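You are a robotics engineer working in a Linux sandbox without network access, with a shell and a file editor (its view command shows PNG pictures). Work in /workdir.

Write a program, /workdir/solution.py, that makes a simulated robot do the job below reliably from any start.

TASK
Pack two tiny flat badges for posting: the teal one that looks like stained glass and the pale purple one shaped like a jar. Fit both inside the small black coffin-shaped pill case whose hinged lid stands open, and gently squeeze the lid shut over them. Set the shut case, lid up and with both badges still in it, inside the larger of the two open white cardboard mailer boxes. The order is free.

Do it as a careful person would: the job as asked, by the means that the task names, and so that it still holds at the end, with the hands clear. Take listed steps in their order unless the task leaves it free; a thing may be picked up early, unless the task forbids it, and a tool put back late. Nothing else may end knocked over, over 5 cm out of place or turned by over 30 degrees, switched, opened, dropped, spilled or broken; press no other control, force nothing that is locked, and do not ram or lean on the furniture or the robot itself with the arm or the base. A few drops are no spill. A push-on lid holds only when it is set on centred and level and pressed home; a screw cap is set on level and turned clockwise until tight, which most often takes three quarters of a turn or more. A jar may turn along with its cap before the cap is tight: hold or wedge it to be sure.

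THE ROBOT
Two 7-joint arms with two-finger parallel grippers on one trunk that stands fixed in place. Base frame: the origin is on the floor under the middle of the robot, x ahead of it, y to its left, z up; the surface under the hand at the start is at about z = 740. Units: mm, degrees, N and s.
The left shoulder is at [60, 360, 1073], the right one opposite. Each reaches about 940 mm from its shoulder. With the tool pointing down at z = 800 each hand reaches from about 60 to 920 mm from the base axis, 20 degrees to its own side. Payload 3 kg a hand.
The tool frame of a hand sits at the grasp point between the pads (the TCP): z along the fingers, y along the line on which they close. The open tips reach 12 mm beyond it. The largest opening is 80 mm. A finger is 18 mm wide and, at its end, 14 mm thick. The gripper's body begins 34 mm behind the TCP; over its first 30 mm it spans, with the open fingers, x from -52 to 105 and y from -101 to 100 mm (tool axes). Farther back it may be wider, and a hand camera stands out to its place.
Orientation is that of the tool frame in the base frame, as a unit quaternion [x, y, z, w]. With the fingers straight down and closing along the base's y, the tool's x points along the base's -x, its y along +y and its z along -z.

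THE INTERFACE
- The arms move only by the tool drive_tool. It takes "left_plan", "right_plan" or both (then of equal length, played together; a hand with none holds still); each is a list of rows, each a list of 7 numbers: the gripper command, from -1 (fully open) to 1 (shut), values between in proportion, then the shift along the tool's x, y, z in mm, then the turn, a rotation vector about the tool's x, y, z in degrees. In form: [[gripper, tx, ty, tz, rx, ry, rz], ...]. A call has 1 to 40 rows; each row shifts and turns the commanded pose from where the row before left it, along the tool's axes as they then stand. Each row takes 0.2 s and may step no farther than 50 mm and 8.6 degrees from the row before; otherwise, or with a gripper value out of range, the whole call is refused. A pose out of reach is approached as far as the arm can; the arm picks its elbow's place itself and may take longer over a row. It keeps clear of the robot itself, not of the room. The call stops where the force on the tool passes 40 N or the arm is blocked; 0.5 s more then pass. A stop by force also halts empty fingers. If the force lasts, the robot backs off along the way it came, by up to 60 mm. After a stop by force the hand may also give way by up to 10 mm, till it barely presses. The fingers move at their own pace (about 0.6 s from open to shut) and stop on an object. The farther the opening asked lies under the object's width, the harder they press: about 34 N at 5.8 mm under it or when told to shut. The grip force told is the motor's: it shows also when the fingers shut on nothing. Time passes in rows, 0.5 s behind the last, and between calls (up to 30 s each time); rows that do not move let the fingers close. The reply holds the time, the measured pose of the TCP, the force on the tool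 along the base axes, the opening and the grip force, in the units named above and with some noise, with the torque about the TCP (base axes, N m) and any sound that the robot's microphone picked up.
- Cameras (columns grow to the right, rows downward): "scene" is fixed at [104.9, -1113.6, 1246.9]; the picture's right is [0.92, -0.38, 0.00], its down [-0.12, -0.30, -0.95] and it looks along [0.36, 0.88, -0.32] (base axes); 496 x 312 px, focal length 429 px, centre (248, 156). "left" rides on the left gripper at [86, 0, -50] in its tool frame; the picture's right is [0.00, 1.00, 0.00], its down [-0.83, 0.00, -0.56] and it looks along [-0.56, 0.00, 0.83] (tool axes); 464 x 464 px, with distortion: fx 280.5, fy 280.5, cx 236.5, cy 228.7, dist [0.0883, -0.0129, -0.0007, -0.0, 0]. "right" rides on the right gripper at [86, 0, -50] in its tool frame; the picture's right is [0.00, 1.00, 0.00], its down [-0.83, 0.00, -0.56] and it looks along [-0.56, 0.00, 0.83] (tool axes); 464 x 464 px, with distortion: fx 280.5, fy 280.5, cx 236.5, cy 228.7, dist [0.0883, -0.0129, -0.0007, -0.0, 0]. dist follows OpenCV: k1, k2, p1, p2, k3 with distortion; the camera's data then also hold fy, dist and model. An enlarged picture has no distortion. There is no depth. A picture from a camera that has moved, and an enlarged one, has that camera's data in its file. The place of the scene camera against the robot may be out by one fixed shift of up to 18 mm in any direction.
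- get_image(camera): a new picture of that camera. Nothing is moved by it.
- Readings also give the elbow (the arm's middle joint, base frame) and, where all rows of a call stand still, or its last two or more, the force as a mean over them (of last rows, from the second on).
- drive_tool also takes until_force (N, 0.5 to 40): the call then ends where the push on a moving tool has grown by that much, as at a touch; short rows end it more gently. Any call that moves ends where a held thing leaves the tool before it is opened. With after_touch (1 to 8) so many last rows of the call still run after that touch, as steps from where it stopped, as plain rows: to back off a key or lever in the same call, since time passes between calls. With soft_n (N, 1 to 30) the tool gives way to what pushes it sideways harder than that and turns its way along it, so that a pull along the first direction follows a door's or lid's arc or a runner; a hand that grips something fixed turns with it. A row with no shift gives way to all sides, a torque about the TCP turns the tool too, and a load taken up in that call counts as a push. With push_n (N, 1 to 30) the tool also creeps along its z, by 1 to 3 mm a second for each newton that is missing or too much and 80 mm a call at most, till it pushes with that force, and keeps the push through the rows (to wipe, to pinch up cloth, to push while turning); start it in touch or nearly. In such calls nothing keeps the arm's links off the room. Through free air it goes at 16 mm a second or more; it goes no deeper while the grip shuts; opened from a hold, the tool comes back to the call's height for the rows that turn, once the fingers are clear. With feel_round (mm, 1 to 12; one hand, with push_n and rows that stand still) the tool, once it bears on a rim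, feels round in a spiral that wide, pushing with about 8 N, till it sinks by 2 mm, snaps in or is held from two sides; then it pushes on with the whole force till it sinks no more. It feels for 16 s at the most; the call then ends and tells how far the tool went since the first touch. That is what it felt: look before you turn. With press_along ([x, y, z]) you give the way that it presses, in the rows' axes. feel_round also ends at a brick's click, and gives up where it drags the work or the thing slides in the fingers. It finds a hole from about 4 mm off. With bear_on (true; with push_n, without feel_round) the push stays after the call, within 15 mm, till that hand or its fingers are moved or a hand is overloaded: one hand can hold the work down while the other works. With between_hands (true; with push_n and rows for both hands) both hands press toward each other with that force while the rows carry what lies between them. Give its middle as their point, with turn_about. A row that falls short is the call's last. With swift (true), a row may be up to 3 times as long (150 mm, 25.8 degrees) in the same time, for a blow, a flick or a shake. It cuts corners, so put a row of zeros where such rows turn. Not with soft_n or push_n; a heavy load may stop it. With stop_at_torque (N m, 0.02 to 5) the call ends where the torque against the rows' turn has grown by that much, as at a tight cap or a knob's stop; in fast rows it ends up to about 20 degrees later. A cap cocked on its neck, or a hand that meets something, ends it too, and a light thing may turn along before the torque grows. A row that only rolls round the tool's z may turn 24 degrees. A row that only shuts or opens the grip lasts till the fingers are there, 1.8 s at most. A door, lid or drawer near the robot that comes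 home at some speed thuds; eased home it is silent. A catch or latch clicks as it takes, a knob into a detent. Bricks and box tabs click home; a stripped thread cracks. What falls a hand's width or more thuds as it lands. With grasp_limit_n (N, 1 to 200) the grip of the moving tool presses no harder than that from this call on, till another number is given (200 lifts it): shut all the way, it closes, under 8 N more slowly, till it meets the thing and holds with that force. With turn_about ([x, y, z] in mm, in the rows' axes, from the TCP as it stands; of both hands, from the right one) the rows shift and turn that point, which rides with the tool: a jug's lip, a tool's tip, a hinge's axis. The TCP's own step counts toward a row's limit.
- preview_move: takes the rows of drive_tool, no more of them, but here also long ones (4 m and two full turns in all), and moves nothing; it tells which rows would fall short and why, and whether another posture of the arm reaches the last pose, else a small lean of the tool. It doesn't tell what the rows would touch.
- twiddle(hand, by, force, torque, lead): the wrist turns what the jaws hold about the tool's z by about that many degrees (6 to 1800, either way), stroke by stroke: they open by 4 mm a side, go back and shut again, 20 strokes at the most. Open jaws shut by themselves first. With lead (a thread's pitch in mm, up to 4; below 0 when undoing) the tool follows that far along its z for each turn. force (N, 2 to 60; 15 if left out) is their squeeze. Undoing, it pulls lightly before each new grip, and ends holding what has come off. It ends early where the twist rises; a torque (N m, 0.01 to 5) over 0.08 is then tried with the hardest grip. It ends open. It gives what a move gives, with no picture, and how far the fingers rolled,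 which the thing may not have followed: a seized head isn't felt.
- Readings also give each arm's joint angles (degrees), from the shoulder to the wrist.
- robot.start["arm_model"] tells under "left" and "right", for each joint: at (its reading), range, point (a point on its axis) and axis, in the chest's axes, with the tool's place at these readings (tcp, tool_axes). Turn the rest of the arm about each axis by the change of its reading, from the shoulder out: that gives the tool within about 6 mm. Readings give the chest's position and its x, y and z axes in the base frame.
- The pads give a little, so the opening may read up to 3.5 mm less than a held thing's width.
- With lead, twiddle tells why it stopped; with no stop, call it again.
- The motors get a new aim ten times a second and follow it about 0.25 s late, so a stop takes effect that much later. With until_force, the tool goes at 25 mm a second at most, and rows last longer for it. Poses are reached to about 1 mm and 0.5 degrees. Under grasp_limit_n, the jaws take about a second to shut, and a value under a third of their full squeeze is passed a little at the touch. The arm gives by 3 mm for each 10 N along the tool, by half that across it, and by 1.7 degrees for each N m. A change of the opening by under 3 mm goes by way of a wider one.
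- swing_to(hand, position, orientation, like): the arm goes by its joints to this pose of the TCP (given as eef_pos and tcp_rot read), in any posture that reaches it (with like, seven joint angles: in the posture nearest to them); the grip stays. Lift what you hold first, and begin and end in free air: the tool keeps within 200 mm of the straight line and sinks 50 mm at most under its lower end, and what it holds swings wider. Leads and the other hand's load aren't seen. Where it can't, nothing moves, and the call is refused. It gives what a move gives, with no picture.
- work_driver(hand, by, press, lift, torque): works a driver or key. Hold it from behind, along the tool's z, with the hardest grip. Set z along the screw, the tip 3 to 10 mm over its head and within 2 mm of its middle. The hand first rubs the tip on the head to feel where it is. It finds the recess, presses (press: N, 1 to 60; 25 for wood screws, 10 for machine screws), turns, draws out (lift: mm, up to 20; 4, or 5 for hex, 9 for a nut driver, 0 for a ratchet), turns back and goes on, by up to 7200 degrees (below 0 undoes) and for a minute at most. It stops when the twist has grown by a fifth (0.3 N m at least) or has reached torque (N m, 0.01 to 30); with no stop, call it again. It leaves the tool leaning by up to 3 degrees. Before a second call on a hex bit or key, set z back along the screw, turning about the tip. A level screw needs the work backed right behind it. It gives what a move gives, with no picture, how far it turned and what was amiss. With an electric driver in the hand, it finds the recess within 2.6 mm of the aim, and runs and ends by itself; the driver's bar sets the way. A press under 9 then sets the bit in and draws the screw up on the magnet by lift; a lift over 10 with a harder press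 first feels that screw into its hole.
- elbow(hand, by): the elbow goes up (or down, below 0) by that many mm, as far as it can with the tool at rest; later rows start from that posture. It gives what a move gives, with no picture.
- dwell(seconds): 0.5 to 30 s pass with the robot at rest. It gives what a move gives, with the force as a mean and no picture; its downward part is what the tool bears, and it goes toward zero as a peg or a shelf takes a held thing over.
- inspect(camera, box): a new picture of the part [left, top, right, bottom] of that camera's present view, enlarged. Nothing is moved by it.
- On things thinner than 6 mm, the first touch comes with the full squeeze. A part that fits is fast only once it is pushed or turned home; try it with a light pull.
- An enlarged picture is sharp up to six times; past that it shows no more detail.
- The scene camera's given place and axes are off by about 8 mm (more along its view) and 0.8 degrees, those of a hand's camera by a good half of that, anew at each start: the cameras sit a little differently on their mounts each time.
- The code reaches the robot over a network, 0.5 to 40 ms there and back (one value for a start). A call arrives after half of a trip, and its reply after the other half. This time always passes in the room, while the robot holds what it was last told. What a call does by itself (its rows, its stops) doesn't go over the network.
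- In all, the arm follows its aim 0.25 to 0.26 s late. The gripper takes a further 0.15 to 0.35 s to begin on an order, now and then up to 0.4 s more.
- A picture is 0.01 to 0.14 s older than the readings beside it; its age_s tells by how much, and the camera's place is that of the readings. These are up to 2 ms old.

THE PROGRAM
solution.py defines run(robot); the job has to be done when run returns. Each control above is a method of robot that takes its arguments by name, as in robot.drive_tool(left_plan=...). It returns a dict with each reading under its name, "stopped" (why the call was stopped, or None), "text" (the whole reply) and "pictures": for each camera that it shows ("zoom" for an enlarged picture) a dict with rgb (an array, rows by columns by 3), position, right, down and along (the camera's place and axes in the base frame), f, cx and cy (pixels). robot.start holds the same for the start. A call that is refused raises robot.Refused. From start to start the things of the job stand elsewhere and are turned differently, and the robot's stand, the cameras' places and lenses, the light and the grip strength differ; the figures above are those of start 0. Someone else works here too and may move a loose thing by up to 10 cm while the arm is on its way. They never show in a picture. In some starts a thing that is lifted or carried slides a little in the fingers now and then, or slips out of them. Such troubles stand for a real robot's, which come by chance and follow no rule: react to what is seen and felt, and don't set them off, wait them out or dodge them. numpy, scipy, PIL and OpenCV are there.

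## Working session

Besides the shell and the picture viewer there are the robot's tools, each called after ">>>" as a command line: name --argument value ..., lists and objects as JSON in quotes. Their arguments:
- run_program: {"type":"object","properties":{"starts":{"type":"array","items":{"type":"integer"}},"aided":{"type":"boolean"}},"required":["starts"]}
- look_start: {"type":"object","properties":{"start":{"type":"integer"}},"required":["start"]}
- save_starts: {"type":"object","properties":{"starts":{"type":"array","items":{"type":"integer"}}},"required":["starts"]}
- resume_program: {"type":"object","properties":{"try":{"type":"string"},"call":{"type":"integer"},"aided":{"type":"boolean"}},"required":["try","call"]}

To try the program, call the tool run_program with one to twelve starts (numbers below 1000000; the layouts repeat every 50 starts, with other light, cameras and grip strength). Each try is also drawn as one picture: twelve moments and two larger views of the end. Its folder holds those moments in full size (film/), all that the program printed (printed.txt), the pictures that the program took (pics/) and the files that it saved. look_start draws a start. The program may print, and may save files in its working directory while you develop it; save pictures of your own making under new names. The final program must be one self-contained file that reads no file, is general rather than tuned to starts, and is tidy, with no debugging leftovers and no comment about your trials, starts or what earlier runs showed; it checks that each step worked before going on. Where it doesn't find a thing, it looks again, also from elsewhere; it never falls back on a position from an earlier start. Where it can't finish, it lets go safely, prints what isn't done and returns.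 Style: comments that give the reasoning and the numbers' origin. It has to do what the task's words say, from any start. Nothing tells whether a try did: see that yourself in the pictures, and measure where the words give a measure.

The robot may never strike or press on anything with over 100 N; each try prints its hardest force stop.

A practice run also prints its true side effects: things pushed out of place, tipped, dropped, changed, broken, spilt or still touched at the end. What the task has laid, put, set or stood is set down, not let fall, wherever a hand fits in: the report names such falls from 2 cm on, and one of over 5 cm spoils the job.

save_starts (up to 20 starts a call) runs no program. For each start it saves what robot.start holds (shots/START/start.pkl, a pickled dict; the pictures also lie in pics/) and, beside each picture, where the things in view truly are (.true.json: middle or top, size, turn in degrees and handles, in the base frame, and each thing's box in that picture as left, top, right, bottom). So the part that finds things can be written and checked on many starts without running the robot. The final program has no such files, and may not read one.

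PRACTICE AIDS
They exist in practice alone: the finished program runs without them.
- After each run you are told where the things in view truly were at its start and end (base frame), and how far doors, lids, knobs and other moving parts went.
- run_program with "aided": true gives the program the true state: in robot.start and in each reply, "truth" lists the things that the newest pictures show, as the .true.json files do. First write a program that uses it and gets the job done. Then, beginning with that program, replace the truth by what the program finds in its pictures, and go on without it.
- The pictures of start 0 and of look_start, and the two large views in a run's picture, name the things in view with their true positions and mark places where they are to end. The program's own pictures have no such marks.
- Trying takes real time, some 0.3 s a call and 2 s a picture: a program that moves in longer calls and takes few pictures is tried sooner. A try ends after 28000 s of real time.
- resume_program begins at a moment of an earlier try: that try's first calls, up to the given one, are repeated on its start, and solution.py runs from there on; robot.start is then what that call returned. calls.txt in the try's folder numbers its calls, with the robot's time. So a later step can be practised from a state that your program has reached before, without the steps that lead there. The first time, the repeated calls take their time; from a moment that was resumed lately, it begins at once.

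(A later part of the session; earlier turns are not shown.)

```bash
cd /workdir; python3 - <<'E'
import json,glob,os
seen={}
for s in range(40):
    for c in ('scene','left','right'):
        T=json.load(open(f'shots/{s}/pics/000_{c}.true.json'))['things']
        b=[t for t in T if t['name']=='large white mailer box']
        if not b: continue
        p=b[0].get('centre',b[0].get('top'))
        for t in T:
            t=dict(t);t.pop('box',None)
            k=(t['name'],tuple(sorted(t)))
            if k not in seen:
                seen[k]=1
                print(s,p[:2],t)
E
python3 - <<'E'
from PIL import Image
import pickle
W=Image.new('RGB',(496*3,312*4))
for i,s in enumerate([1,2,4,9,10,13,14,16,18,21,34,37]):
    d=pickle.load(open(f'/workdir/shots/{s}/start.pkl','rb'))
    W.paste(Image.fromarray(d['pictures']['scene']['rgb']),(496*(i%3),312*(i//3)))
W.save('/workdir/pics/scenes.png')
E
```

```text
0 [700.0, -161.0] {'name': 'stained glass badge', 'centre': [462.0, -345.0, 741.0], 'size': [24.0, 19.0, 3.0], 'yaw': -150.0, 'tilt': 0, 'foot_top_z': [740.0, 743.0]}
0 [700.0, -161.0] {'name': 'hinged pill case', 'centre': [564.0, 122.0, 748.0], 'size': [43.0, 90.0, 16.0], 'yaw': 1.0, 'tilt': 0, 'foot_top_z': [740.0, 756.0]}
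0 [700.0, -161.0] {'name': 'pill case lid', 'centre': [533.0, 121.0, 772.0], 'handles': [[525.0, 121.0, 789.0]], 'moves': 'turns', 'axis': [0.11, -0.99, 0.0], 'pivot': [542.0, 135.0, 756.0], 'now': 115.0, 'shut_open': [0.0, 115.0]}
0 [700.0, -161.0] {'name': 'large white mailer box', 'top': [700.0, -161.0, 762.0], 'size': [146.0, 94.0], 'yaw': -132.0}
0 [700.0, -161.0] {'name': 'right dust flap of the large white mailer box', 'centre': [637.0, -227.0, 844.0], 'handles': [[630.0, -238.0, 862.0]], 'moves': 'turns', 'axis': [0.74, -0.67, 0.0], 'pivot': [647.0, -219.0, 827.0], 'now': 125.0, 'shut_open': [0.0, 200.0]}
0 [700.0, -161.0] {'name': 'plush bat', 'centre': [677.0, 236.0, 793.0], 'corners': [[707.0, 231.0, 817.0], [681.0, 271.0, 815.0], [647.0, 237.0, 765.0], [677.0, 204.0, 816.0]], 'top_z': 860.0}
0 [700.0, -161.0] {'name': 'sealed tube of pins', 'centre': [586.0, 267.0, 756.0], 'size': [12.0, 12.0, 36.0], 'yaw': -65.0, 'tilt': 90, 'foot_top_z': [750.0, 762.0]}
0 [700.0, -161.0] {'name': 'skeleton leg', 'centre': [542.0, 336.0, 753.0], 'moves': 'turns', 'axis': [-0.01, -0.05, 1.0], 'pivot': [554.0, 355.0, 754.0], 'now': 9.3, 'shut_open': [-45.0, 45.0]}
0 [700.0, -161.0] {'name': 'jointed skeleton toy', 'centre': [601.0, 375.0, 774.0], 'size': [54.0, 97.0, 46.0], 'yaw': -90.0, 'tilt': 3, 'foot_top_z': [750.0, 799.0]}
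0 [700.0, -161.0] {'name': 'skeleton arm', 'centre': [600.0, 325.0, 753.0], 'moves': 'turns', 'axis': [-0.01, -0.05, 1.0], 'pivot': [597.0, 347.0, 754.0], 'now': 0.8, 'shut_open': [-45.0, 45.0]}
0 [700.0, -161.0] {'name': 'string doll', 'centre': [608.0, 235.0, 752.0], 'size': [48.0, 72.0, 23.0], 'yaw': -90.0, 'tilt': 0, 'foot_top_z': [740.0, 763.0]}
0 [700.0, -161.0] {'name': 'pen button', 'centre': [479.0, 247.0, 746.0], 'moves': 'slides', 'axis': [-1.0, 0.09, 0.0], 'now': -0.0, 'shut_open': [0.0, 5.0]}
0 [700.0, -161.0] {'name': 'zombie charm', 'centre': [487.0, 314.0, 741.0], 'size': [34.0, 45.0, 3.0], 'yaw': -90.0, 'tilt': 0, 'foot_top_z': [740.0, 743.0]}
0 [700.0, -161.0] {'name': 'skull charm', 'centre': [471.0, 285.0, 743.0], 'size': [27.0, 23.0, 7.0], 'yaw': -90.0, 'tilt': 0, 'foot_top_z': [740.0, 747.0]}
0 [700.0, -161.0] {'name': 'rag doll charm', 'centre': [492.0, 353.0, 747.0], 'size': [50.0, 59.0, 3.0], 'yaw': -90.0, 'tilt': 10, 'foot_top_z': [740.0, 754.0]}
1 [700.0, -211.0] {'name': 'skull jar badge', 'centre': [357.0, -74.0, 741.0], 'size': [24.0, 19.0, 2.0], 'yaw': 102.0, 'tilt': 0, 'foot_top_z': [740.0, 742.0]}
1 [700.0, -211.0] {'name': 'lid of the large white mailer box', 'centre': [622.0, -140.0, 817.0], 'handles': [[584.0, -105.0, 806.0]], 'moves': 'turns', 'axis': [-0.67, -0.74, 0.0], 'pivot': [660.0, -174.0, 830.0], 'now': 192.4, 'shut_open': [0.0, 205.0]}
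1 [700.0, -211.0] {'name': 'left dust flap of the large white mailer box', 'centre': [754.0, -149.0, 848.0], 'handles': [[757.0, -148.0, 870.0]], 'moves': 'turns', 'axis': [-0.74, 0.67, 0.0], 'pivot': [753.0, -152.0, 827.0], 'now': 96.0, 'shut_open': [0.0, 200.0]}
1 [700.0, -211.0] {'name': 'tuck of the brown mailer box', 'centre': [795.0, -384.0, 884.0], 'handles': [[795.0, -384.0, 893.0]], 'moves': 'turns', 'axis': [-1.0, 0.02, 0.0], 'pivot': [795.0, -385.0, 875.0], 'now': 78.0, 'shut_open': [0.0, 90.0]}
1 [700.0, -211.0] {'name': 'large white mailer box', 'centre': [700.0, -211.0, 794.0], 'size': [162.0, 110.0, 70.0], 'yaw': -132.0, 'tilt': 0, 'foot_top_z': [759.0, 829.0]}
1 [700.0, -211.0] {'name': 'tuck of the large white mailer box', 'centre': [578.0, -100.0, 806.0], 'handles': [[572.0, -93.0, 804.0]], 'moves': 'turns', 'axis': [-0.67, -0.74, 0.0], 'pivot': [585.0, -105.0, 807.0], 'now': 86.0, 'shut_open': [0.0, 90.0]}
2 [750.0, -211.0] {'name': 'heart box lid', 'centre': [420.0, 31.0, 786.0], 'size': [125.0, 118.0, 16.0], 'yaw': -90.0, 'tilt': 0, 'foot_top_z': [778.0, 794.0]}
2 [750.0, -211.0] {'name': 'bookmark', 'centre': [485.0, 173.0, 745.0], 'size': [60.0, 174.0, 8.0], 'yaw': -90.0, 'tilt': 0, 'foot_top_z': [741.0, 749.0]}
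2 [750.0, -211.0] {'name': 'spider pen', 'centre': [456.0, 202.0, 747.0], 'size': [13.0, 16.0, 137.0], 'yaw': -95.0, 'tilt': 90, 'foot_top_z': [740.0, 753.0]}
2 [750.0, -211.0] {'name': 'key ring', 'centre': [448.0, 140.0, 742.0], 'moves': 'turns', 'axis': [0.0, 0.0, 1.0], 'pivot': [412.0, 125.0, 742.0], 'now': -0.1, 'shut_open': [-80.0, 80.0]}
2 [750.0, -211.0] {'name': 'feather page marker', 'centre': [451.0, 187.0, 743.0], 'size': [34.0, 169.0, 1.0], 'yaw': -90.0, 'tilt': 0, 'foot_top_z': [742.0, 743.0]}
3 [750.0, -160.0] {'name': 'small coffin box lid', 'centre': [685.0, -389.0, 772.0], 'size': [54.0, 113.0, 11.0], 'yaw': -90.0, 'tilt': 0, 'foot_top_z': [767.0, 778.0]}
3 [750.0, -160.0] {'name': 'right dust flap of the brown mailer box', 'centre': [778.0, -396.0, 810.0], 'handles': [[776.0, -398.0, 833.0]], 'moves': 'turns', 'axis': [-0.02, -1.0, 0.0], 'pivot': [781.0, -398.0, 790.0], 'now': 96.0, 'shut_open': [0.0, 200.0]}
3 [750.0, -160.0] {'name': 'small coffin box', 'centre': [685.0, -389.0, 755.0], 'size': [54.0, 113.0, 31.0], 'yaw': -90.0, 'tilt': 0, 'foot_top_z': [740.0, 771.0]}
3 [750.0, -160.0] {'name': 'lid of the brown mailer box', 'centre': [845.0, -344.0, 834.0], 'handles': [[845.0, -333.0, 876.0]], 'moves': 'turns', 'axis': [-1.0, 0.02, 0.0], 'pivot': [845.0, -355.0, 793.0], 'now': 104.0, 'shut_open': [0.0, 205.0]}
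4 [700.0, -161.0] {'name': 'gridded measuring board', 'centre': [664.0, -135.0, 752.0], 'size': [280.0, 443.0, 25.0], 'yaw': -85.0, 'tilt': 0, 'foot_top_z': [740.0, 765.0]}
5 [700.0, -161.0] {'name': 'melting skull figurine', 'centre': [743.0, 86.0, 800.0], 'size': [90.0, 95.0, 118.0], 'yaw': -90.0, 'tilt': 1, 'foot_top_z': [740.0, 859.0]}
5 [700.0, -161.0] {'name': 'rose skull figurine', 'centre': [776.0, 347.0, 792.0], 'size': [97.0, 100.0, 101.0], 'yaw': -90.0, 'tilt': 0, 'foot_top_z': [741.0, 843.0]}
5 [700.0, -161.0] {'name': 'wrapped planner', 'centre': [617.0, 327.0, 746.0], 'size': [147.0, 215.0, 12.0], 'yaw': -90.0, 'tilt': 0, 'foot_top_z': [740.0, 752.0]}
5 [700.0, -161.0] {'name': 'ghost vase', 'centre': [833.0, 126.0, 810.0], 'size': [119.0, 115.0, 140.0], 'yaw': -91.0, 'tilt': 0, 'foot_top_z': [740.0, 880.0]}
7 [800.0, -211.0] {'name': 'postage stamp badge', 'centre': [600.0, -500.0, 741.0], 'size': [36.0, 34.0, 2.0], 'yaw': -90.0, 'tilt': 0, 'foot_top_z': [740.0, 742.0]}
12 [800.0, -161.0] {'name': 'web heart keychain', 'centre': [442.0, 177.0, 742.0], 'size': [55.0, 48.0, 4.0], 'yaw': -90.0, 'tilt': 0, 'foot_top_z': [740.0, 744.0]}
17 [800.0, -161.0] {'name': 'coffin box lid', 'centre': [509.0, 398.0, 782.0], 'size': [75.0, 128.0, 16.0], 'yaw': -90.0, 'tilt': 0, 'foot_top_z': [774.0, 790.0]}
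17 [800.0, -161.0] {'name': 'sticky note pack', 'centre': [510.0, 296.0, 744.0], 'size': [69.0, 84.0, 8.0], 'yaw': -90.0, 'tilt': 0, 'foot_top_z': [740.0, 748.0]}
25 [700.0, -161.0] {'name': 'steel rod', 'centre': [549.0, -2.0, 744.0], 'size': [20.0, 99.0, 8.0], 'yaw': -90.0, 'tilt': 0, 'foot_top_z': [740.0, 748.0]}
33 [800.0, -111.0] {'name': 'heart box', 'centre': [470.0, 131.0, 761.0], 'size': [125.0, 118.0, 42.0], 'yaw': -90.0, 'tilt': 0, 'foot_top_z': [740.0, 782.0]}
35 [800.0, -161.0] {'name': 'ghost earrings on card', 'centre': [485.0, 343.0, 747.0], 'size': [60.0, 91.0, 3.0], 'yaw': -90.0, 'tilt': 12, 'foot_top_z': [739.0, 755.0]}
38 [800.0, -161.0] {'name': 'coffin box', 'centre': [509.0, 398.0, 759.0], 'size': [75.0, 128.0, 38.0], 'yaw': -90.0, 'tilt': 0, 'foot_top_z': [740.0, 778.0]}
```

View /workdir/pics/scenes.png

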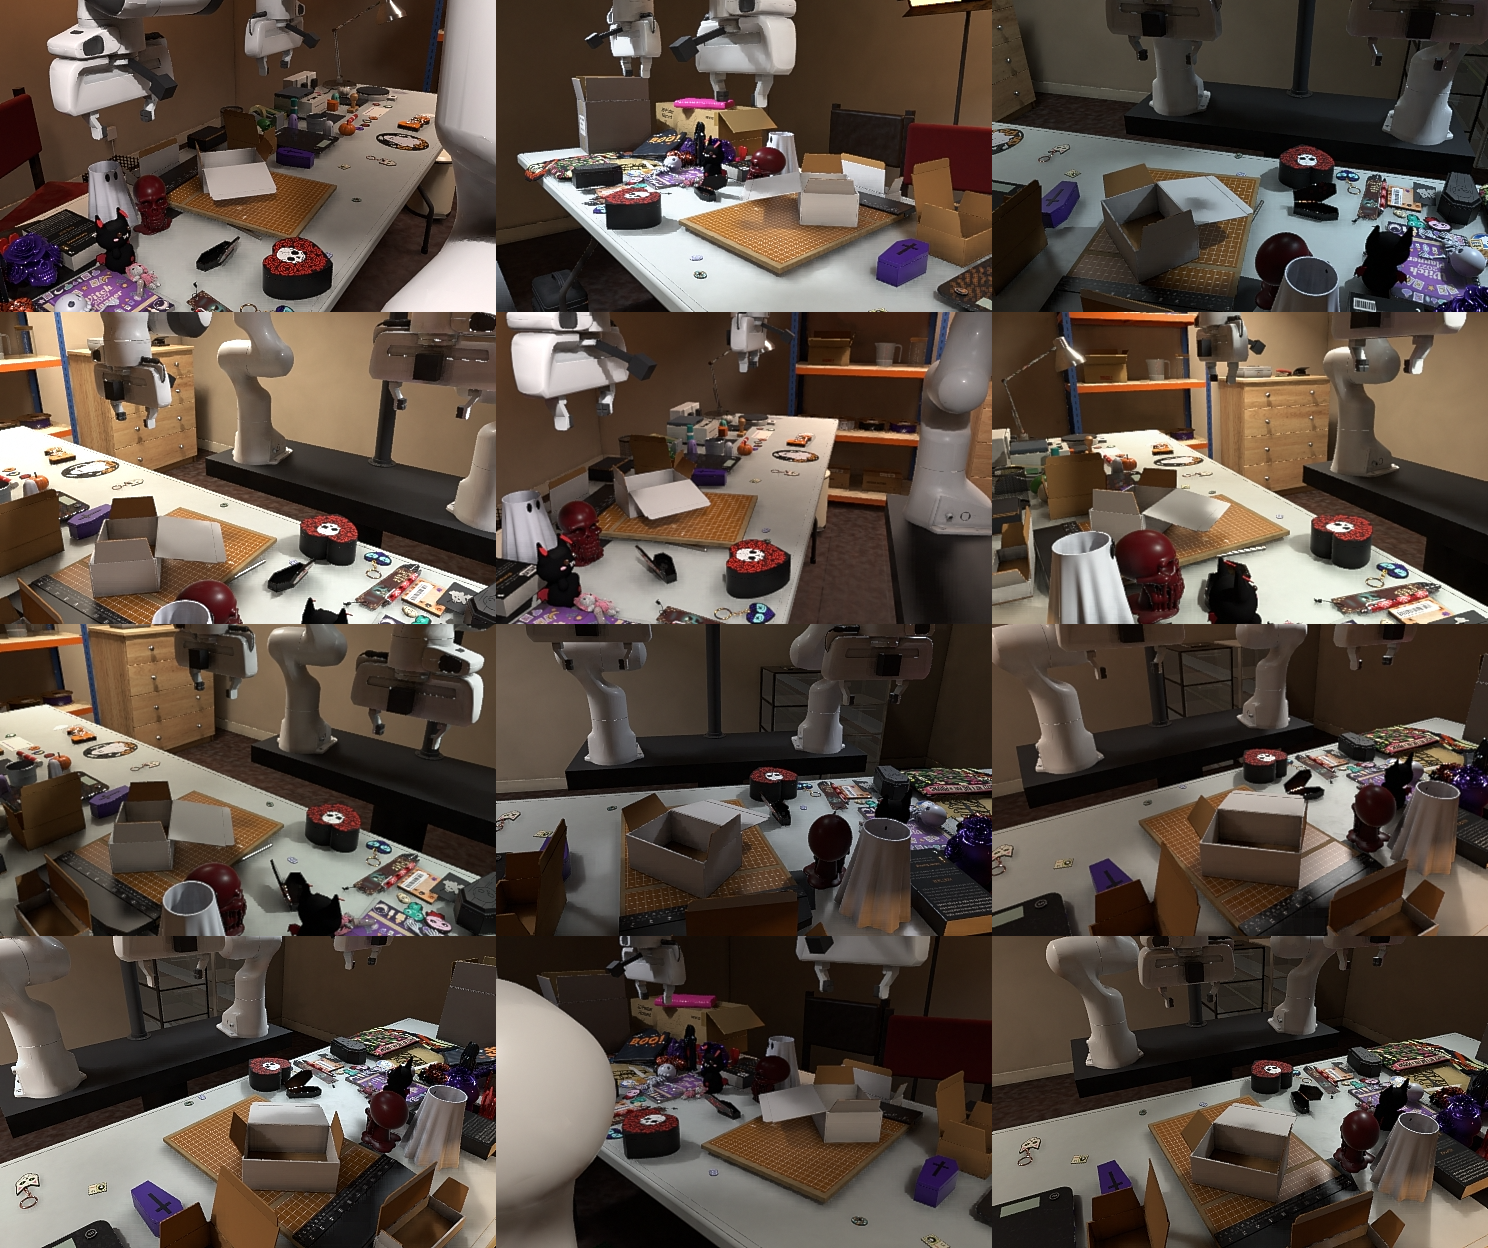

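```bash
mkdir -p /workdir/dev; cd /workdir; cat > dev/lib0.py <<'E'
import numpy as np, pickle, time
from scipy.spatial.transform import Rotation as Rot
def pose(r,h): return np.array(r[h+'_eef_pos'],float), Rot.from_quat(r[h+'_tcp_rot']).as_matrix()
def down(yaw=0,pitch=0):
    # yaw 0: tool x = -base x ; pitch>0 turns the camera toward straight down
    R=Rot.from_euler('z',yaw,degrees=True).as_matrix()@np.diag([-1.,1,-1])
    return R@Rot.from_euler('y',pitch,degrees=True).as_matrix()
def rows(p,R,p1,R1,g,step=45,ang=8):
    w=Rot.from_matrix(R.T@R1).as_rotvec()
    n=int(max(1,np.ceil(np.linalg.norm(p1-p)/step),np.ceil(np.degrees(np.linalg.norm(w))/ang)))
    out=[]
    for i in range(n):
        Ri=R@Rot.from_rotvec(w*i/n).as_matrix()
        out.append([g]+list(map(float,Ri.T@(p1-p)/n))+list(map(float,np.degrees(w)/n)))
    return out
class B:
    def __init__(s,robot): s.r=robot; s.last=robot.start; s.n=0
    def go(s,h,p1,R1,g=-1,step=45,**k):
        p,R=pose(s.last,h)
        t=time.time()
        r=s.r.drive_tool(**{h+'_plan':rows(p,R,np.array(p1,float),R1,g,step)},**k)
        s.last=r
        p,R=pose(r,h)
        print('go',h,np.round(p1,1),'->',p,'ang',np.round(np.degrees(Rot.from_matrix(R.T@R1).magnitude()),2),r['stopped'],r[h+'_ft_force'],r[h+'_finger_gap'],r[h+'_joint angles'],r['time_s'],list(r.get('pictures',{})),round(time.time()-t,1))
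        return r
    def pic(s,c,name,box=None):
        t=time.time()
        r=s.r.get_image(camera=c) if box is None else s.r.inspect(camera=c,box=box)
        pickle.dump(r,open(name+'.pkl','wb'))
        print('pic',name,list(r['pictures']),[p['rgb'].shape for p in r['pictures'].values()],round(time.time()-t,1),r.get('time_s'))
        return r
def T(r,name):
    t=r['truth']
    if isinstance(t,dict): t=t['things']
    for e in t:
        if e['name']==name: return e
E
cat dev/lib0.py > solution.py; cat >> solution.py <<'E'
def run(robot):
    b=B(robot)
    print(robot.start['truth'])
    def cam_at(h,c,yaw=0,pitch=34):
        R=down(yaw,pitch)
        b.go(h,np.array(c)-R@np.array([86,0,-50.]),R)
    cam_at('left',[500,200,1100]); r=b.pic('left','l0'); print(r['text']); print(r.keys())
    cam_at('right',[480,-250,1100]); b.pic('right','r0')
    cam_at('right',[700,-161,1100]); b.pic('right','r1')
    r=b.pic('right','r1z',[116,116,348,348]); print(r['text']); print({k:v for k,v in r['pictures']['zoom'].items() if k!='rgb'})
    cam_at('right',[462,-345,1000]); 
    cam_at('right',[462,-345,900]); b.pic('right','r2');b.pic('right','r2z',[193,190,270,267])
    cam_at('left',[564,122,1000]); b.pic('left','l1')
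    cam_at('left',[564,122,920]); b.pic('left','l2');b.pic('left','l2z',[136,130,336,330])
    b.go('left',[564,122,830],down(90)); b.pic('left','l3'); b.pic('scene','s0')
    b.go('left',[564,122,830],down(90),g=0.6); b.go('left',[564,122,830],down(90),g=0.6); b.pic('left','l4')
E
```

```text
(no output)
```

>>> run_program --starts '[0]' --aided true

```text
start 0: the program ran to its end; ended at 16 s after 22 calls; force stops 0; side effects: none; picture: runs/004_start0/film.png
truly, at the start (base frame, mm): stained glass badge middle [462.0, -345.0, 741.0], turned -150.0 degrees; hinged pill case middle [564.0, 122.0, 748.0], turned 1.0 degrees; pill case lid middle [533.0, 121.0, 772.0], turned to 115.0 degrees (shut 0.0, open 115.0); large white mailer box top [700.0, -161.0, 762.0], turned -132.0 degrees; right dust flap of the large white mailer box middle [637.0, -227.0, 844.0], turned to 125.0 degrees (shut 0.0, open 200.0); plush bat middle [677.0, 236.0, 793.0]; sealed tube of pins middle [586.0, 267.0, 756.0], turned -65.0 degrees; skeleton leg middle [542.0, 336.0, 753.0], turned to 9.3 degrees (shut -45.0, open 45.0); jointed skeleton toy middle [601.0, 375.0, 774.0], turned -90.0 degrees; skeleton arm middle [600.0, 325.0, 753.0], turned to 0.8 degrees (shut -45.0, open 45.0); skeleton leg middle [538.0, 361.0, 754.0], turned to -15.0 degrees (shut -45.0, open 45.0); string doll middle [608.0, 235.0, 752.0], turned -90.0 degrees; pen button middle [479.0, 247.0, 746.0], slid to -0.0 (shut 0.0, open 5.0); zombie charm middle [487.0, 314.0, 741.0], turned -90.0 degrees; skull charm middle [471.0, 285.0, 743.0], turned -90.0 degrees; rag doll charm middle [492.0, 353.0, 747.0], turned -90.0 degrees
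truly, at the end (base frame, mm): stained glass badge middle [462.0, -345.0, 741.0], turned -150.0 degrees; hinged pill case middle [615.0, 91.0, 748.0], turned -24.0 degrees; pill case lid middle [586.0, 103.0, 772.0], turned to 115.0 degrees (shut 0.0, open 115.0); postage stamp badge middle [500.0, -450.0, 741.0], turned -90.0 degrees; small coffin box lid middle [635.0, -389.0, 772.0], turned -90.0 degrees; string doll middle [608.0, 235.0, 752.0], turned -90.0 degrees; small coffin box middle [635.0, -389.0, 755.0], turned -90.0 degrees; sealed tube of pins middle [586.0, 267.0, 756.0], turned -65.0 degrees; plush bat middle [677.0, 236.0, 793.0]; pen button middle [479.0, 247.0, 746.0], slid to -0.0 (shut 0.0, open 5.0); tuck of the large white mailer box middle [578.0, -50.0, 806.0], turned to 86.0 degrees (shut 0.0, open 90.0); bookmark middle [435.0, 223.0, 745.0], turned -90.0 degrees; melting skull figurine middle [743.0, 86.0, 800.0], turned -90.0 degrees; power key of the postal scale middle [614.0, -495.0, 759.0], slid to -0.0 (shut 0.0, open 2.0); heart box lid middle [370.0, 81.0, 786.0], turned -90.0 degrees; key ring middle [398.0, 190.0, 742.0], turned to -0.1 degrees (shut -80.0, open 80.0)
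truly, parts that move: pill case lid turns from 0 (shut) to 115 (open) degrees: 115 at the start, 115 to 115 on the way, 115 at the end; right dust flap of the large white mailer box turns from 0 (shut) to 200 (open) degrees: 125 at the start, 125 to 125 on the way, 125 at the end; skeleton leg turns from -45 (shut) to 45 (open) degrees: 9.3 at the start, 9.3 to 9.3 on the way, 9.3 at the end; skeleton arm turns from -45 (shut) to 45 (open) degrees: 0.8 at the start, 0.8 to 0.8 on the way, 0.8 at the end; skeleton leg turns from -45 (shut) to 45 (open) degrees: -15 at the start, -15 to -15 on the way, -15 at the end; pen button slides from 0 (shut) to 5 (open) mm: -0 at the start, -0 to -0 on the way, -0 at the end; skeleton leg turns from -45 (shut) to 45 (open) degrees: 9.3 at the start, 9.3 to 9.3 on the way, 9.3 at the end; lid of the large white mailer box turns from 0 (shut) to 205 (open) degrees: 192.4 at the start, 192.4 to 192.4 on the way, 192.4 at the end
3.0], 'size': [27.0, 23.0, 7.0], 'yaw': -90.0, 'tilt': 0, 'foot_top_z': [740.0, 747.0]}, {'name': 'rag doll charm', 'centre': [492.0, 353.0, 747.0], 'size': [50.0, 59.0, 3.0], 'yaw': -90.0, 'tilt': 10, 'foot_top_z': [740.0, 754.0]}]
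go left [ 543.3  200.  1010.5] -> [ 542.3  200.8 1011.5] ang 0.14 None [-1.4, 0.3, 0.4] 80.0 [8.3, 17.2, 7.2, 102.9, 6.7, 93.0, 14.2] 1.6 [] 1.9
pic l0 ['left'] [(464, 464, 3)] 2.1 None
taken
dict_keys(['stopped', 'text', 'taken', 'truth', 'pictures'])
go right [ 523.3 -250.  1010.5] -> [ 524.8 -248.6 1009.9] ang 0.21 None [-0.1, 1.4, 0.0] 80.2 [8.1, 12.3, 3.0, 109.8, 5.6, 91.2, 9.5] 3.1 [] 1.7
pic r0 ['right'] [(464, 464, 3)] 0.9 None
go right [ 743.3 -161.  1010.5] -> [ 698.8 -179.  1008.8] ang 0.14 None [0.4, -0.4, 0.6] 80.2 [11.5, 61.4, 4.5, 29.7, 5.2, 121.9, 16.2] 5.2 [] 2.0
pic r1 ['right'] [(464, 464, 3)] 1.3 None
pic r1z ['zoom'] [(464, 464, 3)] 0.6 None
2.03 times; it has an f, cx and cy of its own
{'position': array([ 655. , -179.1, 1098.5]), 'right': array([-4.e-04,  1.e+00,  2.e-03]), 'down': array([1.0e+00, 4.0e-04, 2.7e-03]), 'along': array([ 0.0027,  0.002 , -1.    ]), 'f': 569.0, 'cx': 240.6, 'cy': 225.3, 'age_s': 0.035}
go right [ 505.3 -345.   910.5] -> [ 504.8 -345.7  910.5] ang 0.12 None [0.2, 0.3, 0.2] 80.2 [0.4, 15.7, 1.2, 121.2, 0.6, 77.1, 1.2] 7.7 [] 2.2
go right [ 505.3 -345.   810.5] -> [ 506.3 -344.7  813.2] ang 0.14 None [0.0, -0.3, 0.6] 80.2 [0.5, 27.2, 1.1, 121.1, 0.3, 65.9, 1.4] 8.8 [] 1.1
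pic r2 ['right'] [(464, 464, 3)] 0.8 None
pic r2z ['zoom'] [(464, 464, 3)] 0.5 None
go left [607.3 122.  910.5] -> [607.1 120.7 911.2] ang 0.14 None [0.1, -0.1, 0.1] 80.0 [13.2, 39.3, 8.7, 83.7, 6.4, 89.5, 19.6] 10.2 [] 1.5
pic l1 ['left'] [(464, 464, 3)] 1.4 None
go left [607.3 122.  830.5] -> [608.5 123.2 827. ] ang 0.14 None [0.5, 0.7, 0.0] 80.0 [13.5, 46.6, 8.0, 84.2, 5.7, 81.8, 18.3] 11.2 [] 1.2
pic l2 ['left'] [(464, 464, 3)] 1.4 None
pic l2z ['zoom'] [(464, 464, 3)] 0.6 None
go left [564 122 830] -> [563.8 122.  831.8] ang 0.28 None [-0.5, 0.2, -0.6] 80.0 [38.2, 24.5, -12.3, 125.6, 9.4, 30.6, 108.9] 14.3 [] 2.7
pic l3 ['left'] [(464, 464, 3)] 1.0 None
pic s0 ['scene'] [(312, 496, 3)] 0.4 None
go left [564 122 830] -> [563.7 122.1 830.1] ang 0.49 None [-0.7, 0.1, -0.3] 16.0 [38.1, 24.7, -12.2, 125.6, 9.4, 30.4, 108.5] 15.6 [] 1.0
go left [564 122 830] -> [563.9 122.3 830. ] ang 0.44 None [0.5, 0.3, 0.0] 16.0 [37.7, 24.8, -11.9, 125.2, 10.1, 31.2, 108.4] 16.3 [] 0.7
pic l4 ['left'] [(464, 464, 3)] 0.9 None
```

```bash
cd /workdir; ls -R runs/004_start0; cat runs/004_start0/calls.txt; cat > dev/mont.py <<'E'
import sys,pickle
from PIL import Image, ImageDraw
out=sys.argv[1]; cols=int(sys.argv[2]); S=int(sys.argv[3]); fs=sys.argv[4:]
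ims=[]
for f in fs:
    if f.endswith('.pkl'):
        d=pickle.load(open(f,'rb'))
        p=list(d['pictures'].values())[0] if 'pictures' in d else d
        im=Image.fromarray(p['rgb'])
    else: im=Image.open(f).convert('RGB')
    k=S/max(im.size); im=im.resize((int(im.size[0]*k),int(im.size[1]*k)),Image.LANCZOS)
    ImageDraw.Draw(im).text((3,3),'/'.join(f.split('/')[-3:])[-44:],fill=(255,255,0))
    ims.append(im)
H=max(i.size[1] for i in ims)
W=Image.new('RGB',(S*cols,H*((len(ims)+cols-1)//cols)))
for i,im in enumerate(ims): W.paste(im,(S*(i%cols),H*(i//cols)))
W.save(out)
E
cd runs/004_start0; python3 ../../dev/mont.py /workdir/pics/m.png 2 800 l0.pkl r0.pkl r1.pkl r1z.pkl;  python3 ../../dev/mont.py /workdir/pics/m2.png 3 600 r2.pkl r2z.pkl l1.pkl l2.pkl l2z.pkl l3.pkl l4.pkl s0.pkl
```

```text
runs/004_start0:
calls.txt
film
film.png
l0.pkl
l1.pkl
l2.pkl
l2z.pkl
l3.pkl
l4.pkl
pics
printed.txt
r0.pkl
r1.pkl
r1z.pkl
r2.pkl
r2z.pkl
s0.pkl
solution.py

runs/004_start0/film:
00_0s.png
01_0s.png
02_5s.png
03_5s.png
04_5s.png
05_11s.png
06_11s.png
07_14s.png
08_14s.png
09_14s.png
10_16s.png
11_16s.png

runs/004_start0/pics:
000_left.json
000_left.png
000_right.json
000_right.png
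000_scene.json
000_scene.png
002_left.json
002_left.png
004_right.json
004_right.png
007_right.json
007_right.png
008_zoom.json
008_zoom.png
011_right.json
011_right.png
012_zoom.json
012_zoom.png
014_left.json
014_left.png
017_left.json
017_left.png
018_zoom.json
018_zoom.png
020_left.json
020_left.png
021_scene.json
021_scene.png
024_left.json
024_left.png
1 1.6 s drive_tool
2 1.6 s get_image
3 3.1 s drive_tool
4 3.1 s get_image
5 5.2 s drive_tool
6 5.3 s get_image
7 5.3 s inspect
8 7.7 s drive_tool
9 8.8 s drive_tool
10 8.8 s get_image
11 8.9 s inspect
12 10.2 s drive_tool
13 10.2 s get_image
14 11.2 s drive_tool
15 11.2 s get_image
16 11.2 s inspect
17 14.3 s drive_tool
18 14.3 s get_image
19 14.3 s get_image
20 15.6 s drive_tool
21 16.3 s drive_tool
22 16.4 s get_image
```

View /workdir/pics/m.png

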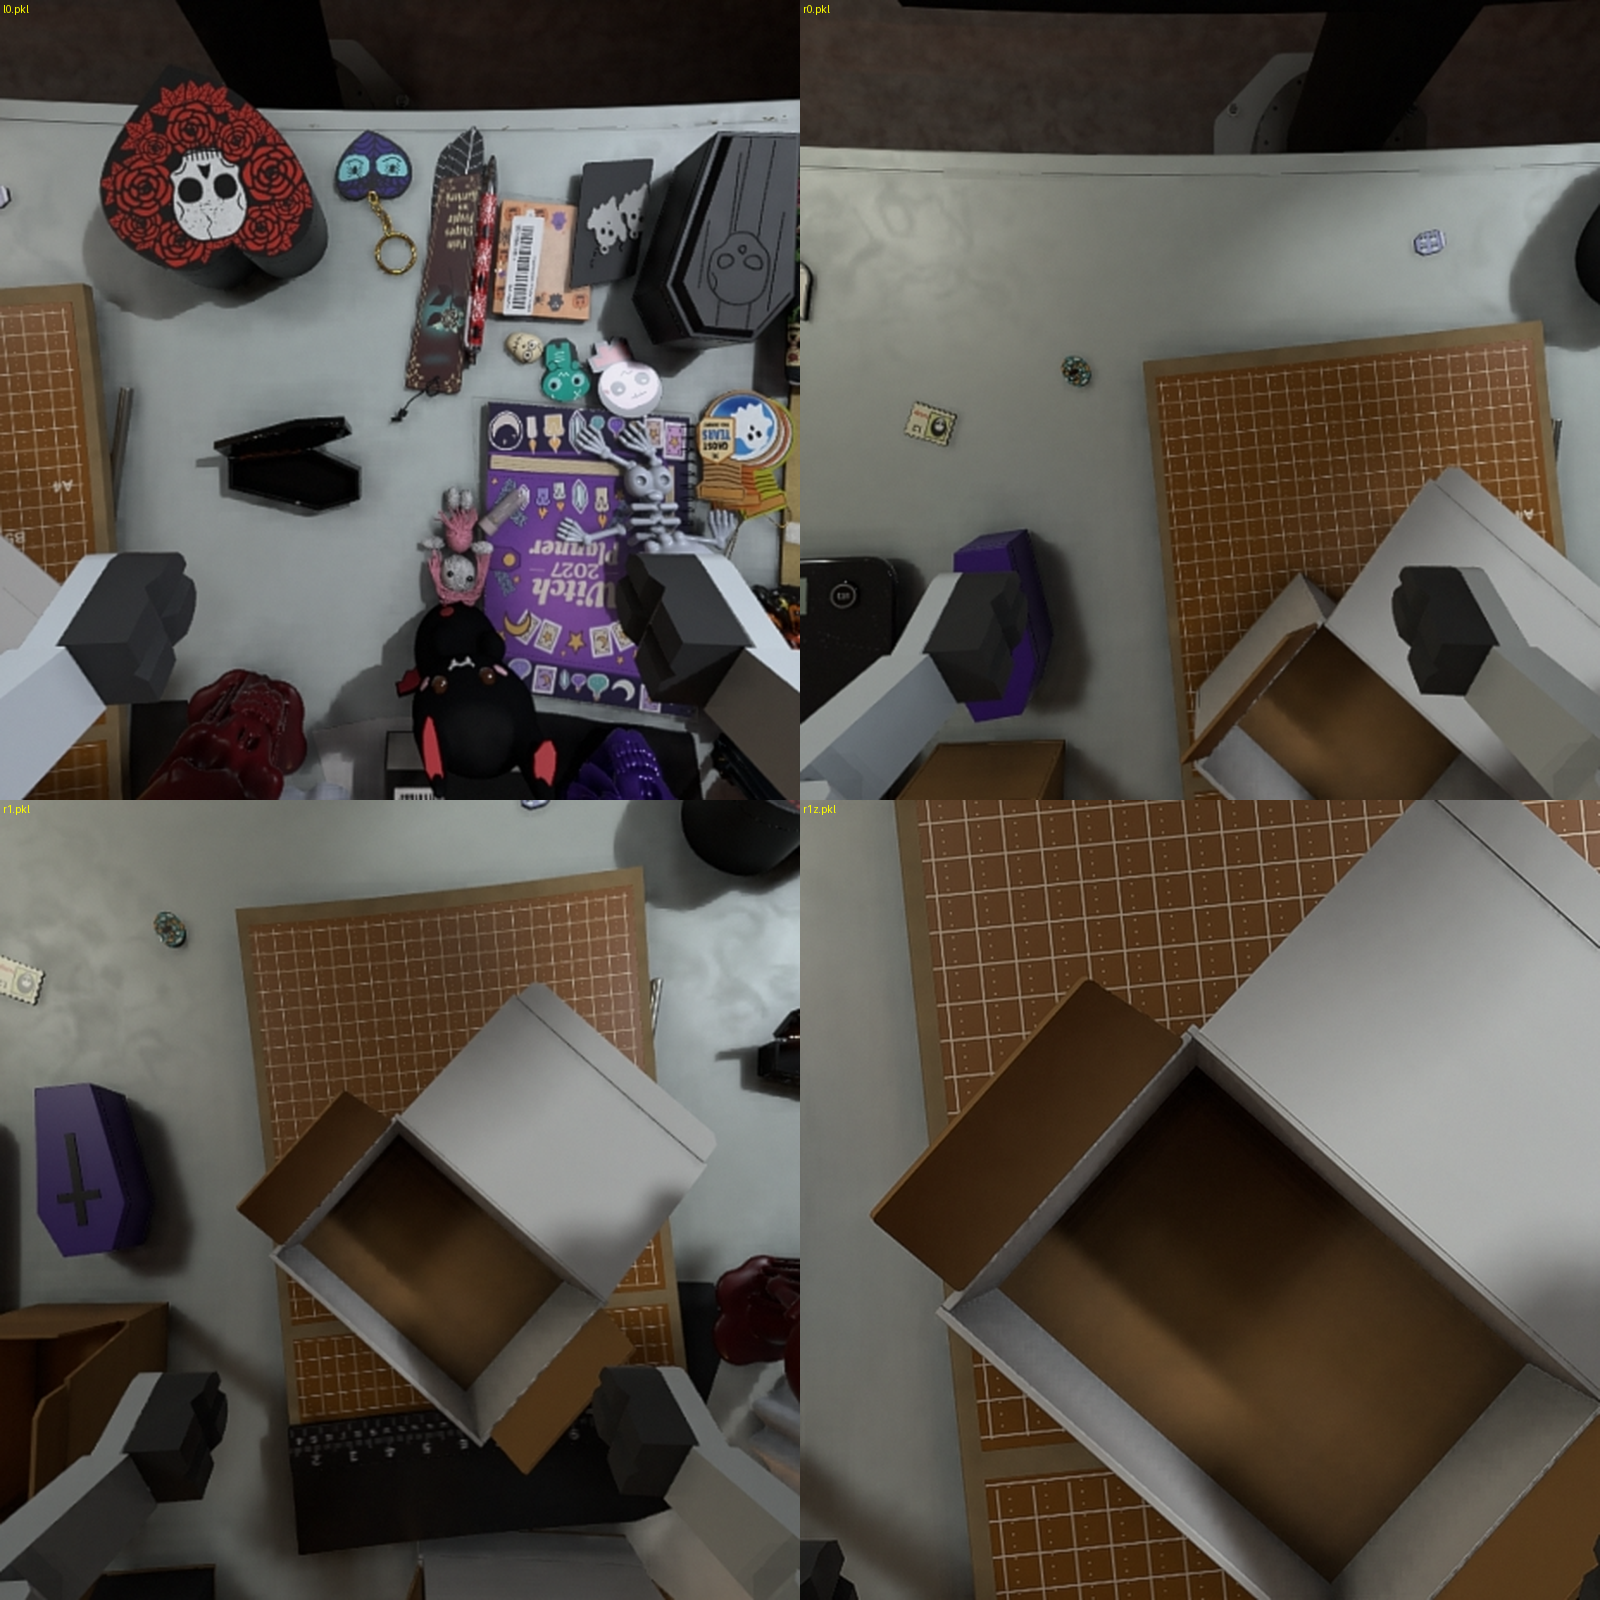

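View /workdir/pics/m2.png

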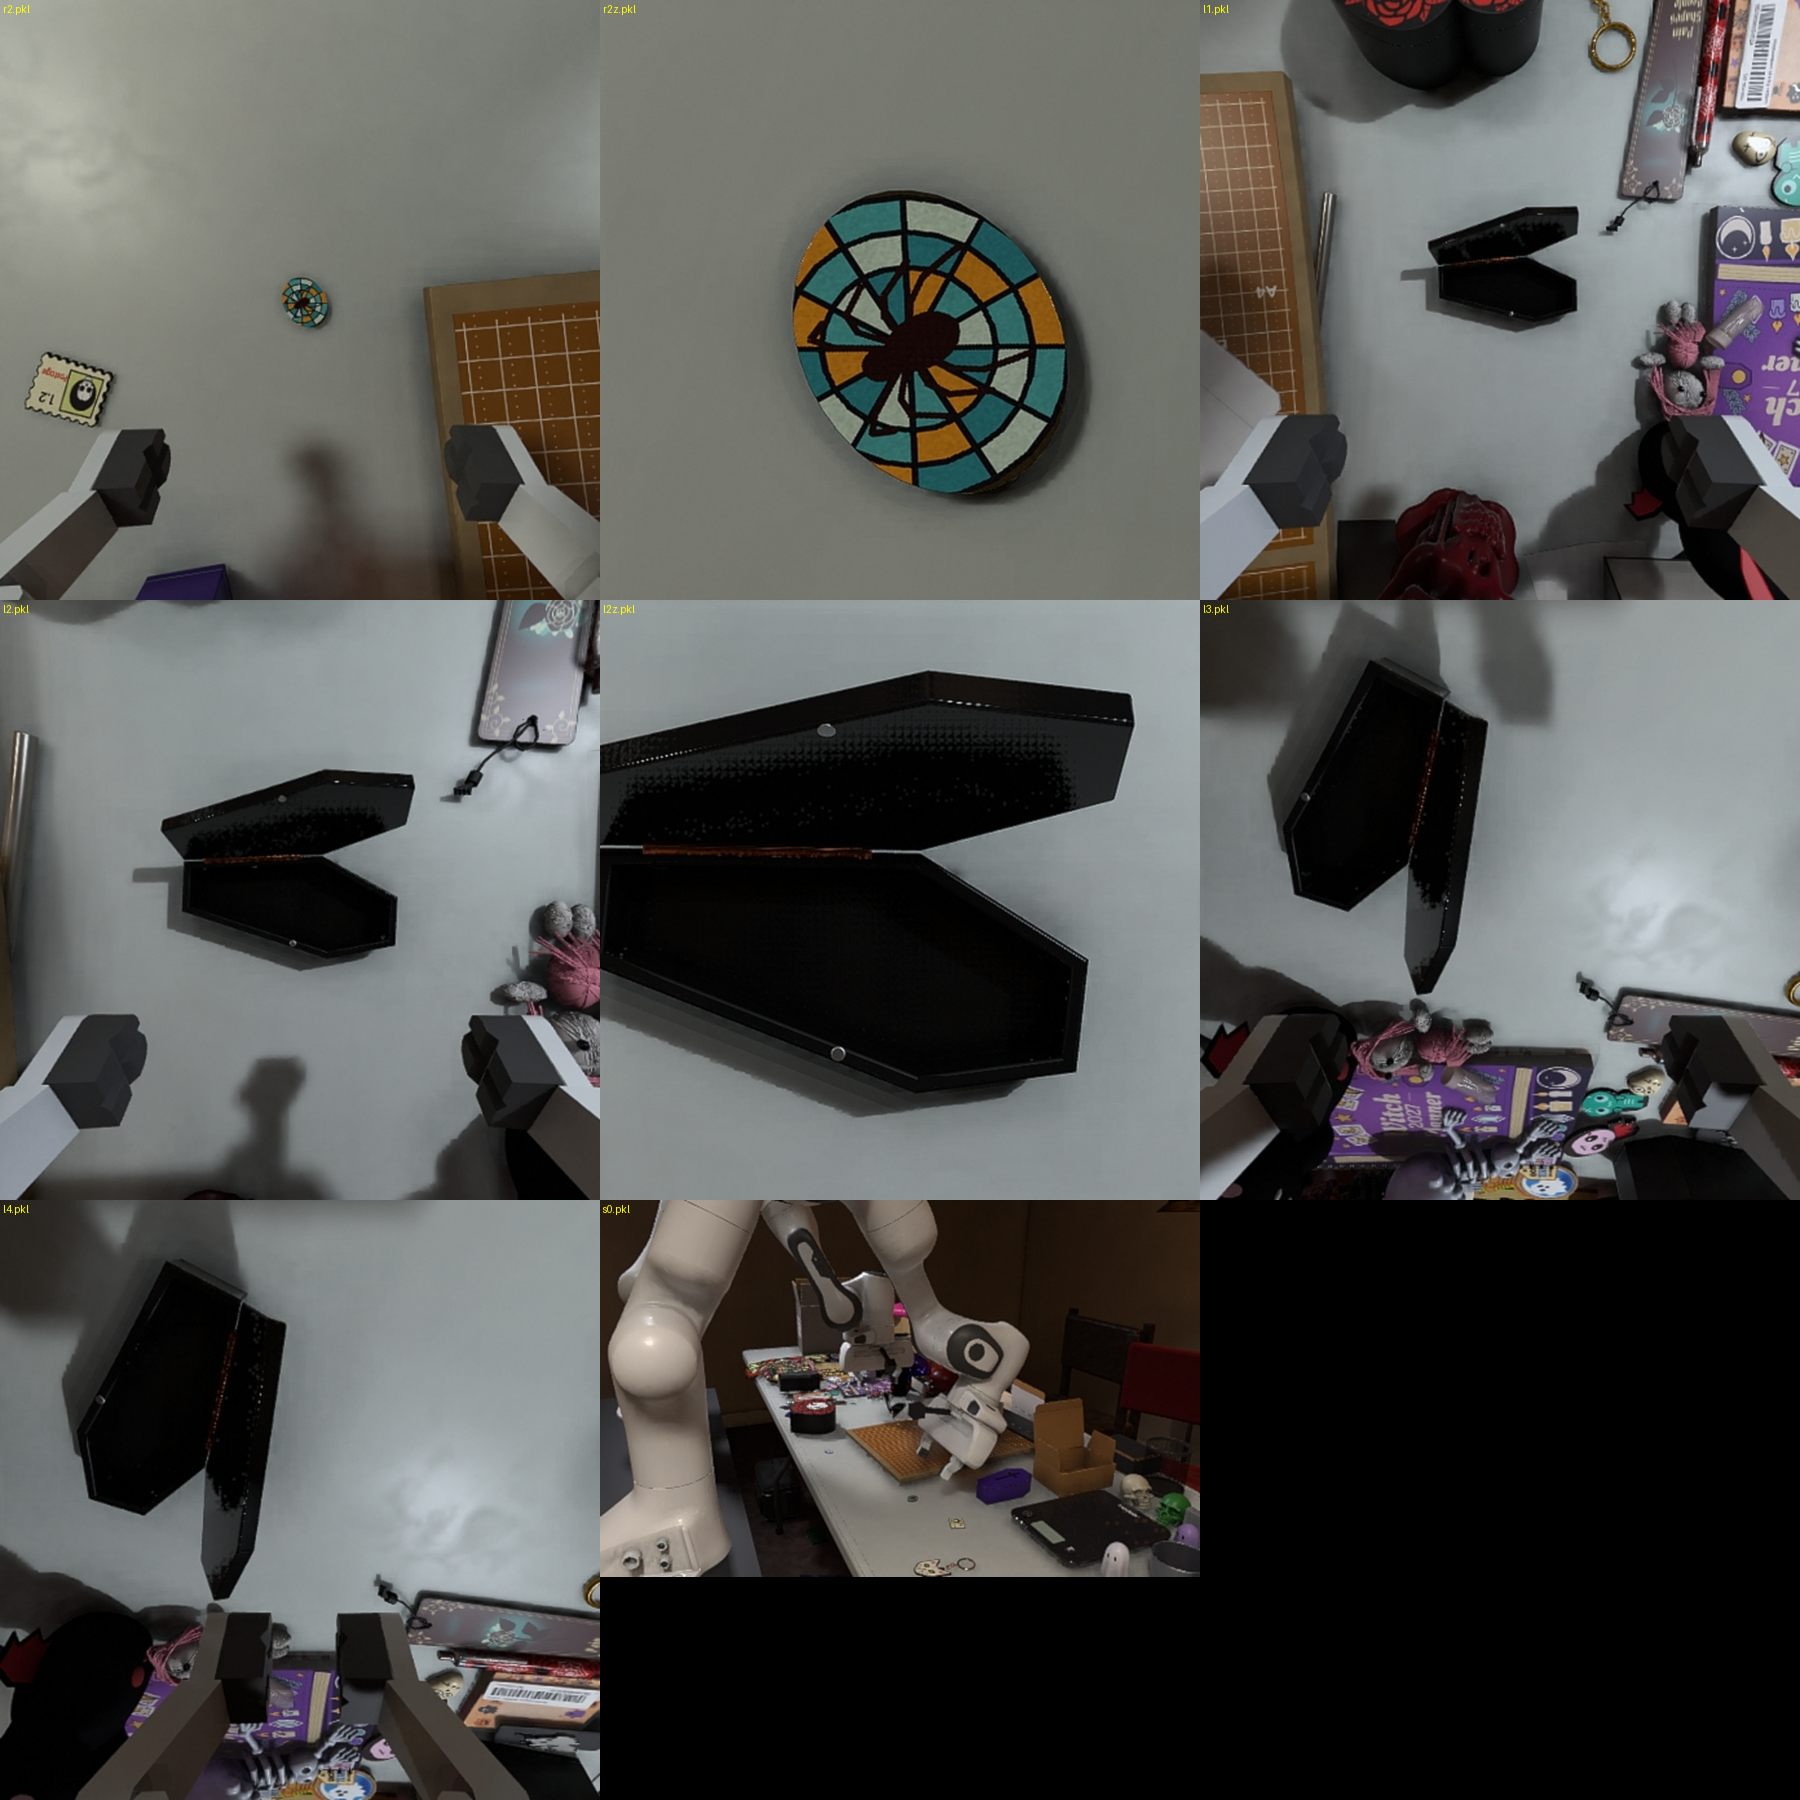

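```bash
cd /workdir; cat >> dev/lib0.py <<'E'
def look_R(c,target,upv=(0,0,1)):
    # tool rotation whose camera at c looks at target
    a=np.array(target,float)-c; a/=np.linalg.norm(a)
    u=np.array(upv,float)
    right=np.cross(a,u); right/=np.linalg.norm(right); dn=np.cross(a,right)
    Ct=np.array([[0,1,0],[-.8265,0,-.5629],[-.5629,0,.8265]]).T
    return np.array([right,dn,a]).T@Ct.T
def proj(p,X):
    X=np.atleast_2d(X)-p['position']
    x=X@p['right']/(X@p['along']); y=X@p['down']/(X@p['along'])
    if 'dist' in p:
        k1,k2,p1,p2,k3=p['dist']; r=x*x+y*y; f=1+k1*r+k2*r*r+k3*r**3
        x,y=x*f+2*p1*x*y+p2*(r+2*x*x),y*f+p1*(r+2*y*y)+2*p2*x*y
    return np.c_[p['f']*x+p['cx'],p.get('fy',p['f'])*y+p['cy']]
def zoom(b,c,name,X,rad):
    r=b.pic(c,name); p=r['pictures'][c]
    u,v=proj(p,X)[0]; h=rad*p['f']/((np.array(X)-p['position'])@p['along'])
    return b.pic(c,name+'z',[int(max(0,u-h)),int(max(0,v-h)),int(min(464,u+h)),int(min(464,v+h))])
E
cat dev/lib0.py > solution.py; cat >> solution.py <<'E'
def run(robot):
    b=B(robot)
    def settle(): b.last=robot.dwell(seconds=0.6)
    def cam_at(h,c,yaw=0,pitch=34):
        R=down(yaw,pitch)
        b.go(h,np.array(c)-R@np.array([86,0,-50.]),R); settle()
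    # right hand posed, left camera looks at it
    b.go('left',[500,250,1000],down(0))
    b.go('right',[500,-100,950],down(0)); settle()
    pickle.dump(b.last,open('st0.pkl','wb'))
    R=down(-90,-20); b.go('left',np.array([500,230,1050])-R@np.array([86,0,-50.]),R); settle()
    R=down(-90,-45); b.go('left',np.array([500,230,1000])-R@np.array([86,0,-50.]),R); settle()
    zoom(b,'left','h0',[490,-100,1000],130)
    b.go('right',[500,-100,950],down(90)); settle()
    pickle.dump(b.last,open('st1.pkl','wb'))
    zoom(b,'left','h1',[500,-100,1000],130)
    b.go('right',[500,-100,950],down(-90),g=0.5); settle()
    pickle.dump(b.last,open('st2.pkl','wb'))
    zoom(b,'left','h2',[500,-100,1000],130)
    zoom(b,'left','h3',[500,-100,960],45)
    b.go('right',[500,-100,950],down(0),g=0.5); settle()
    pickle.dump(b.last,open('st3.pkl','wb'))
    zoom(b,'left','h4',[500,-100,960],45)
    b.go('left',[500,300,1050],down(0))
    cam_at('right',[400,-70,1000]); r=b.pic('right','j0'); j=T(r,'skull jar badge'); print(j)
    cam_at('right',[j['centre'][0],j['centre'][1],900]); zoom(b,'right','j1',j['centre'],20)
    b.go('right',[650,-200,1050],down(0,0))
    b.go('right',[780,-200,1000],down(0,0)); settle(); r=b.pic('right','b0'); print(r['truth'])
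    cam_at('left',[540,60,1000]); r=b.pic('left','c0'); c=T(r,'hinged pill case'); print(c,T(r,'pill case lid'))
    c=np.array(c['centre'])
    cam_at('left',[c[0],c[1],950]); r=zoom(b,'left','c1',c,60); print(T(r,'hinged pill case'),T(r,'pill case lid'))
    b.go('left',[c[0]-20,c[1],900],down(0,0));settle(); zoom(b,'left','c2',c,60)
    b.go('left',[c[0],c[1]+20,900],down(-90,0));settle(); zoom(b,'left','c3',c,60)
    b.go('left',[c[0],c[1]-20,900],down(0,0))
    b.go('left',[c[0],c[1]-20,900],down(90,0));settle(); zoom(b,'left','c4',c,60)
E
```

```text
(no output)
```

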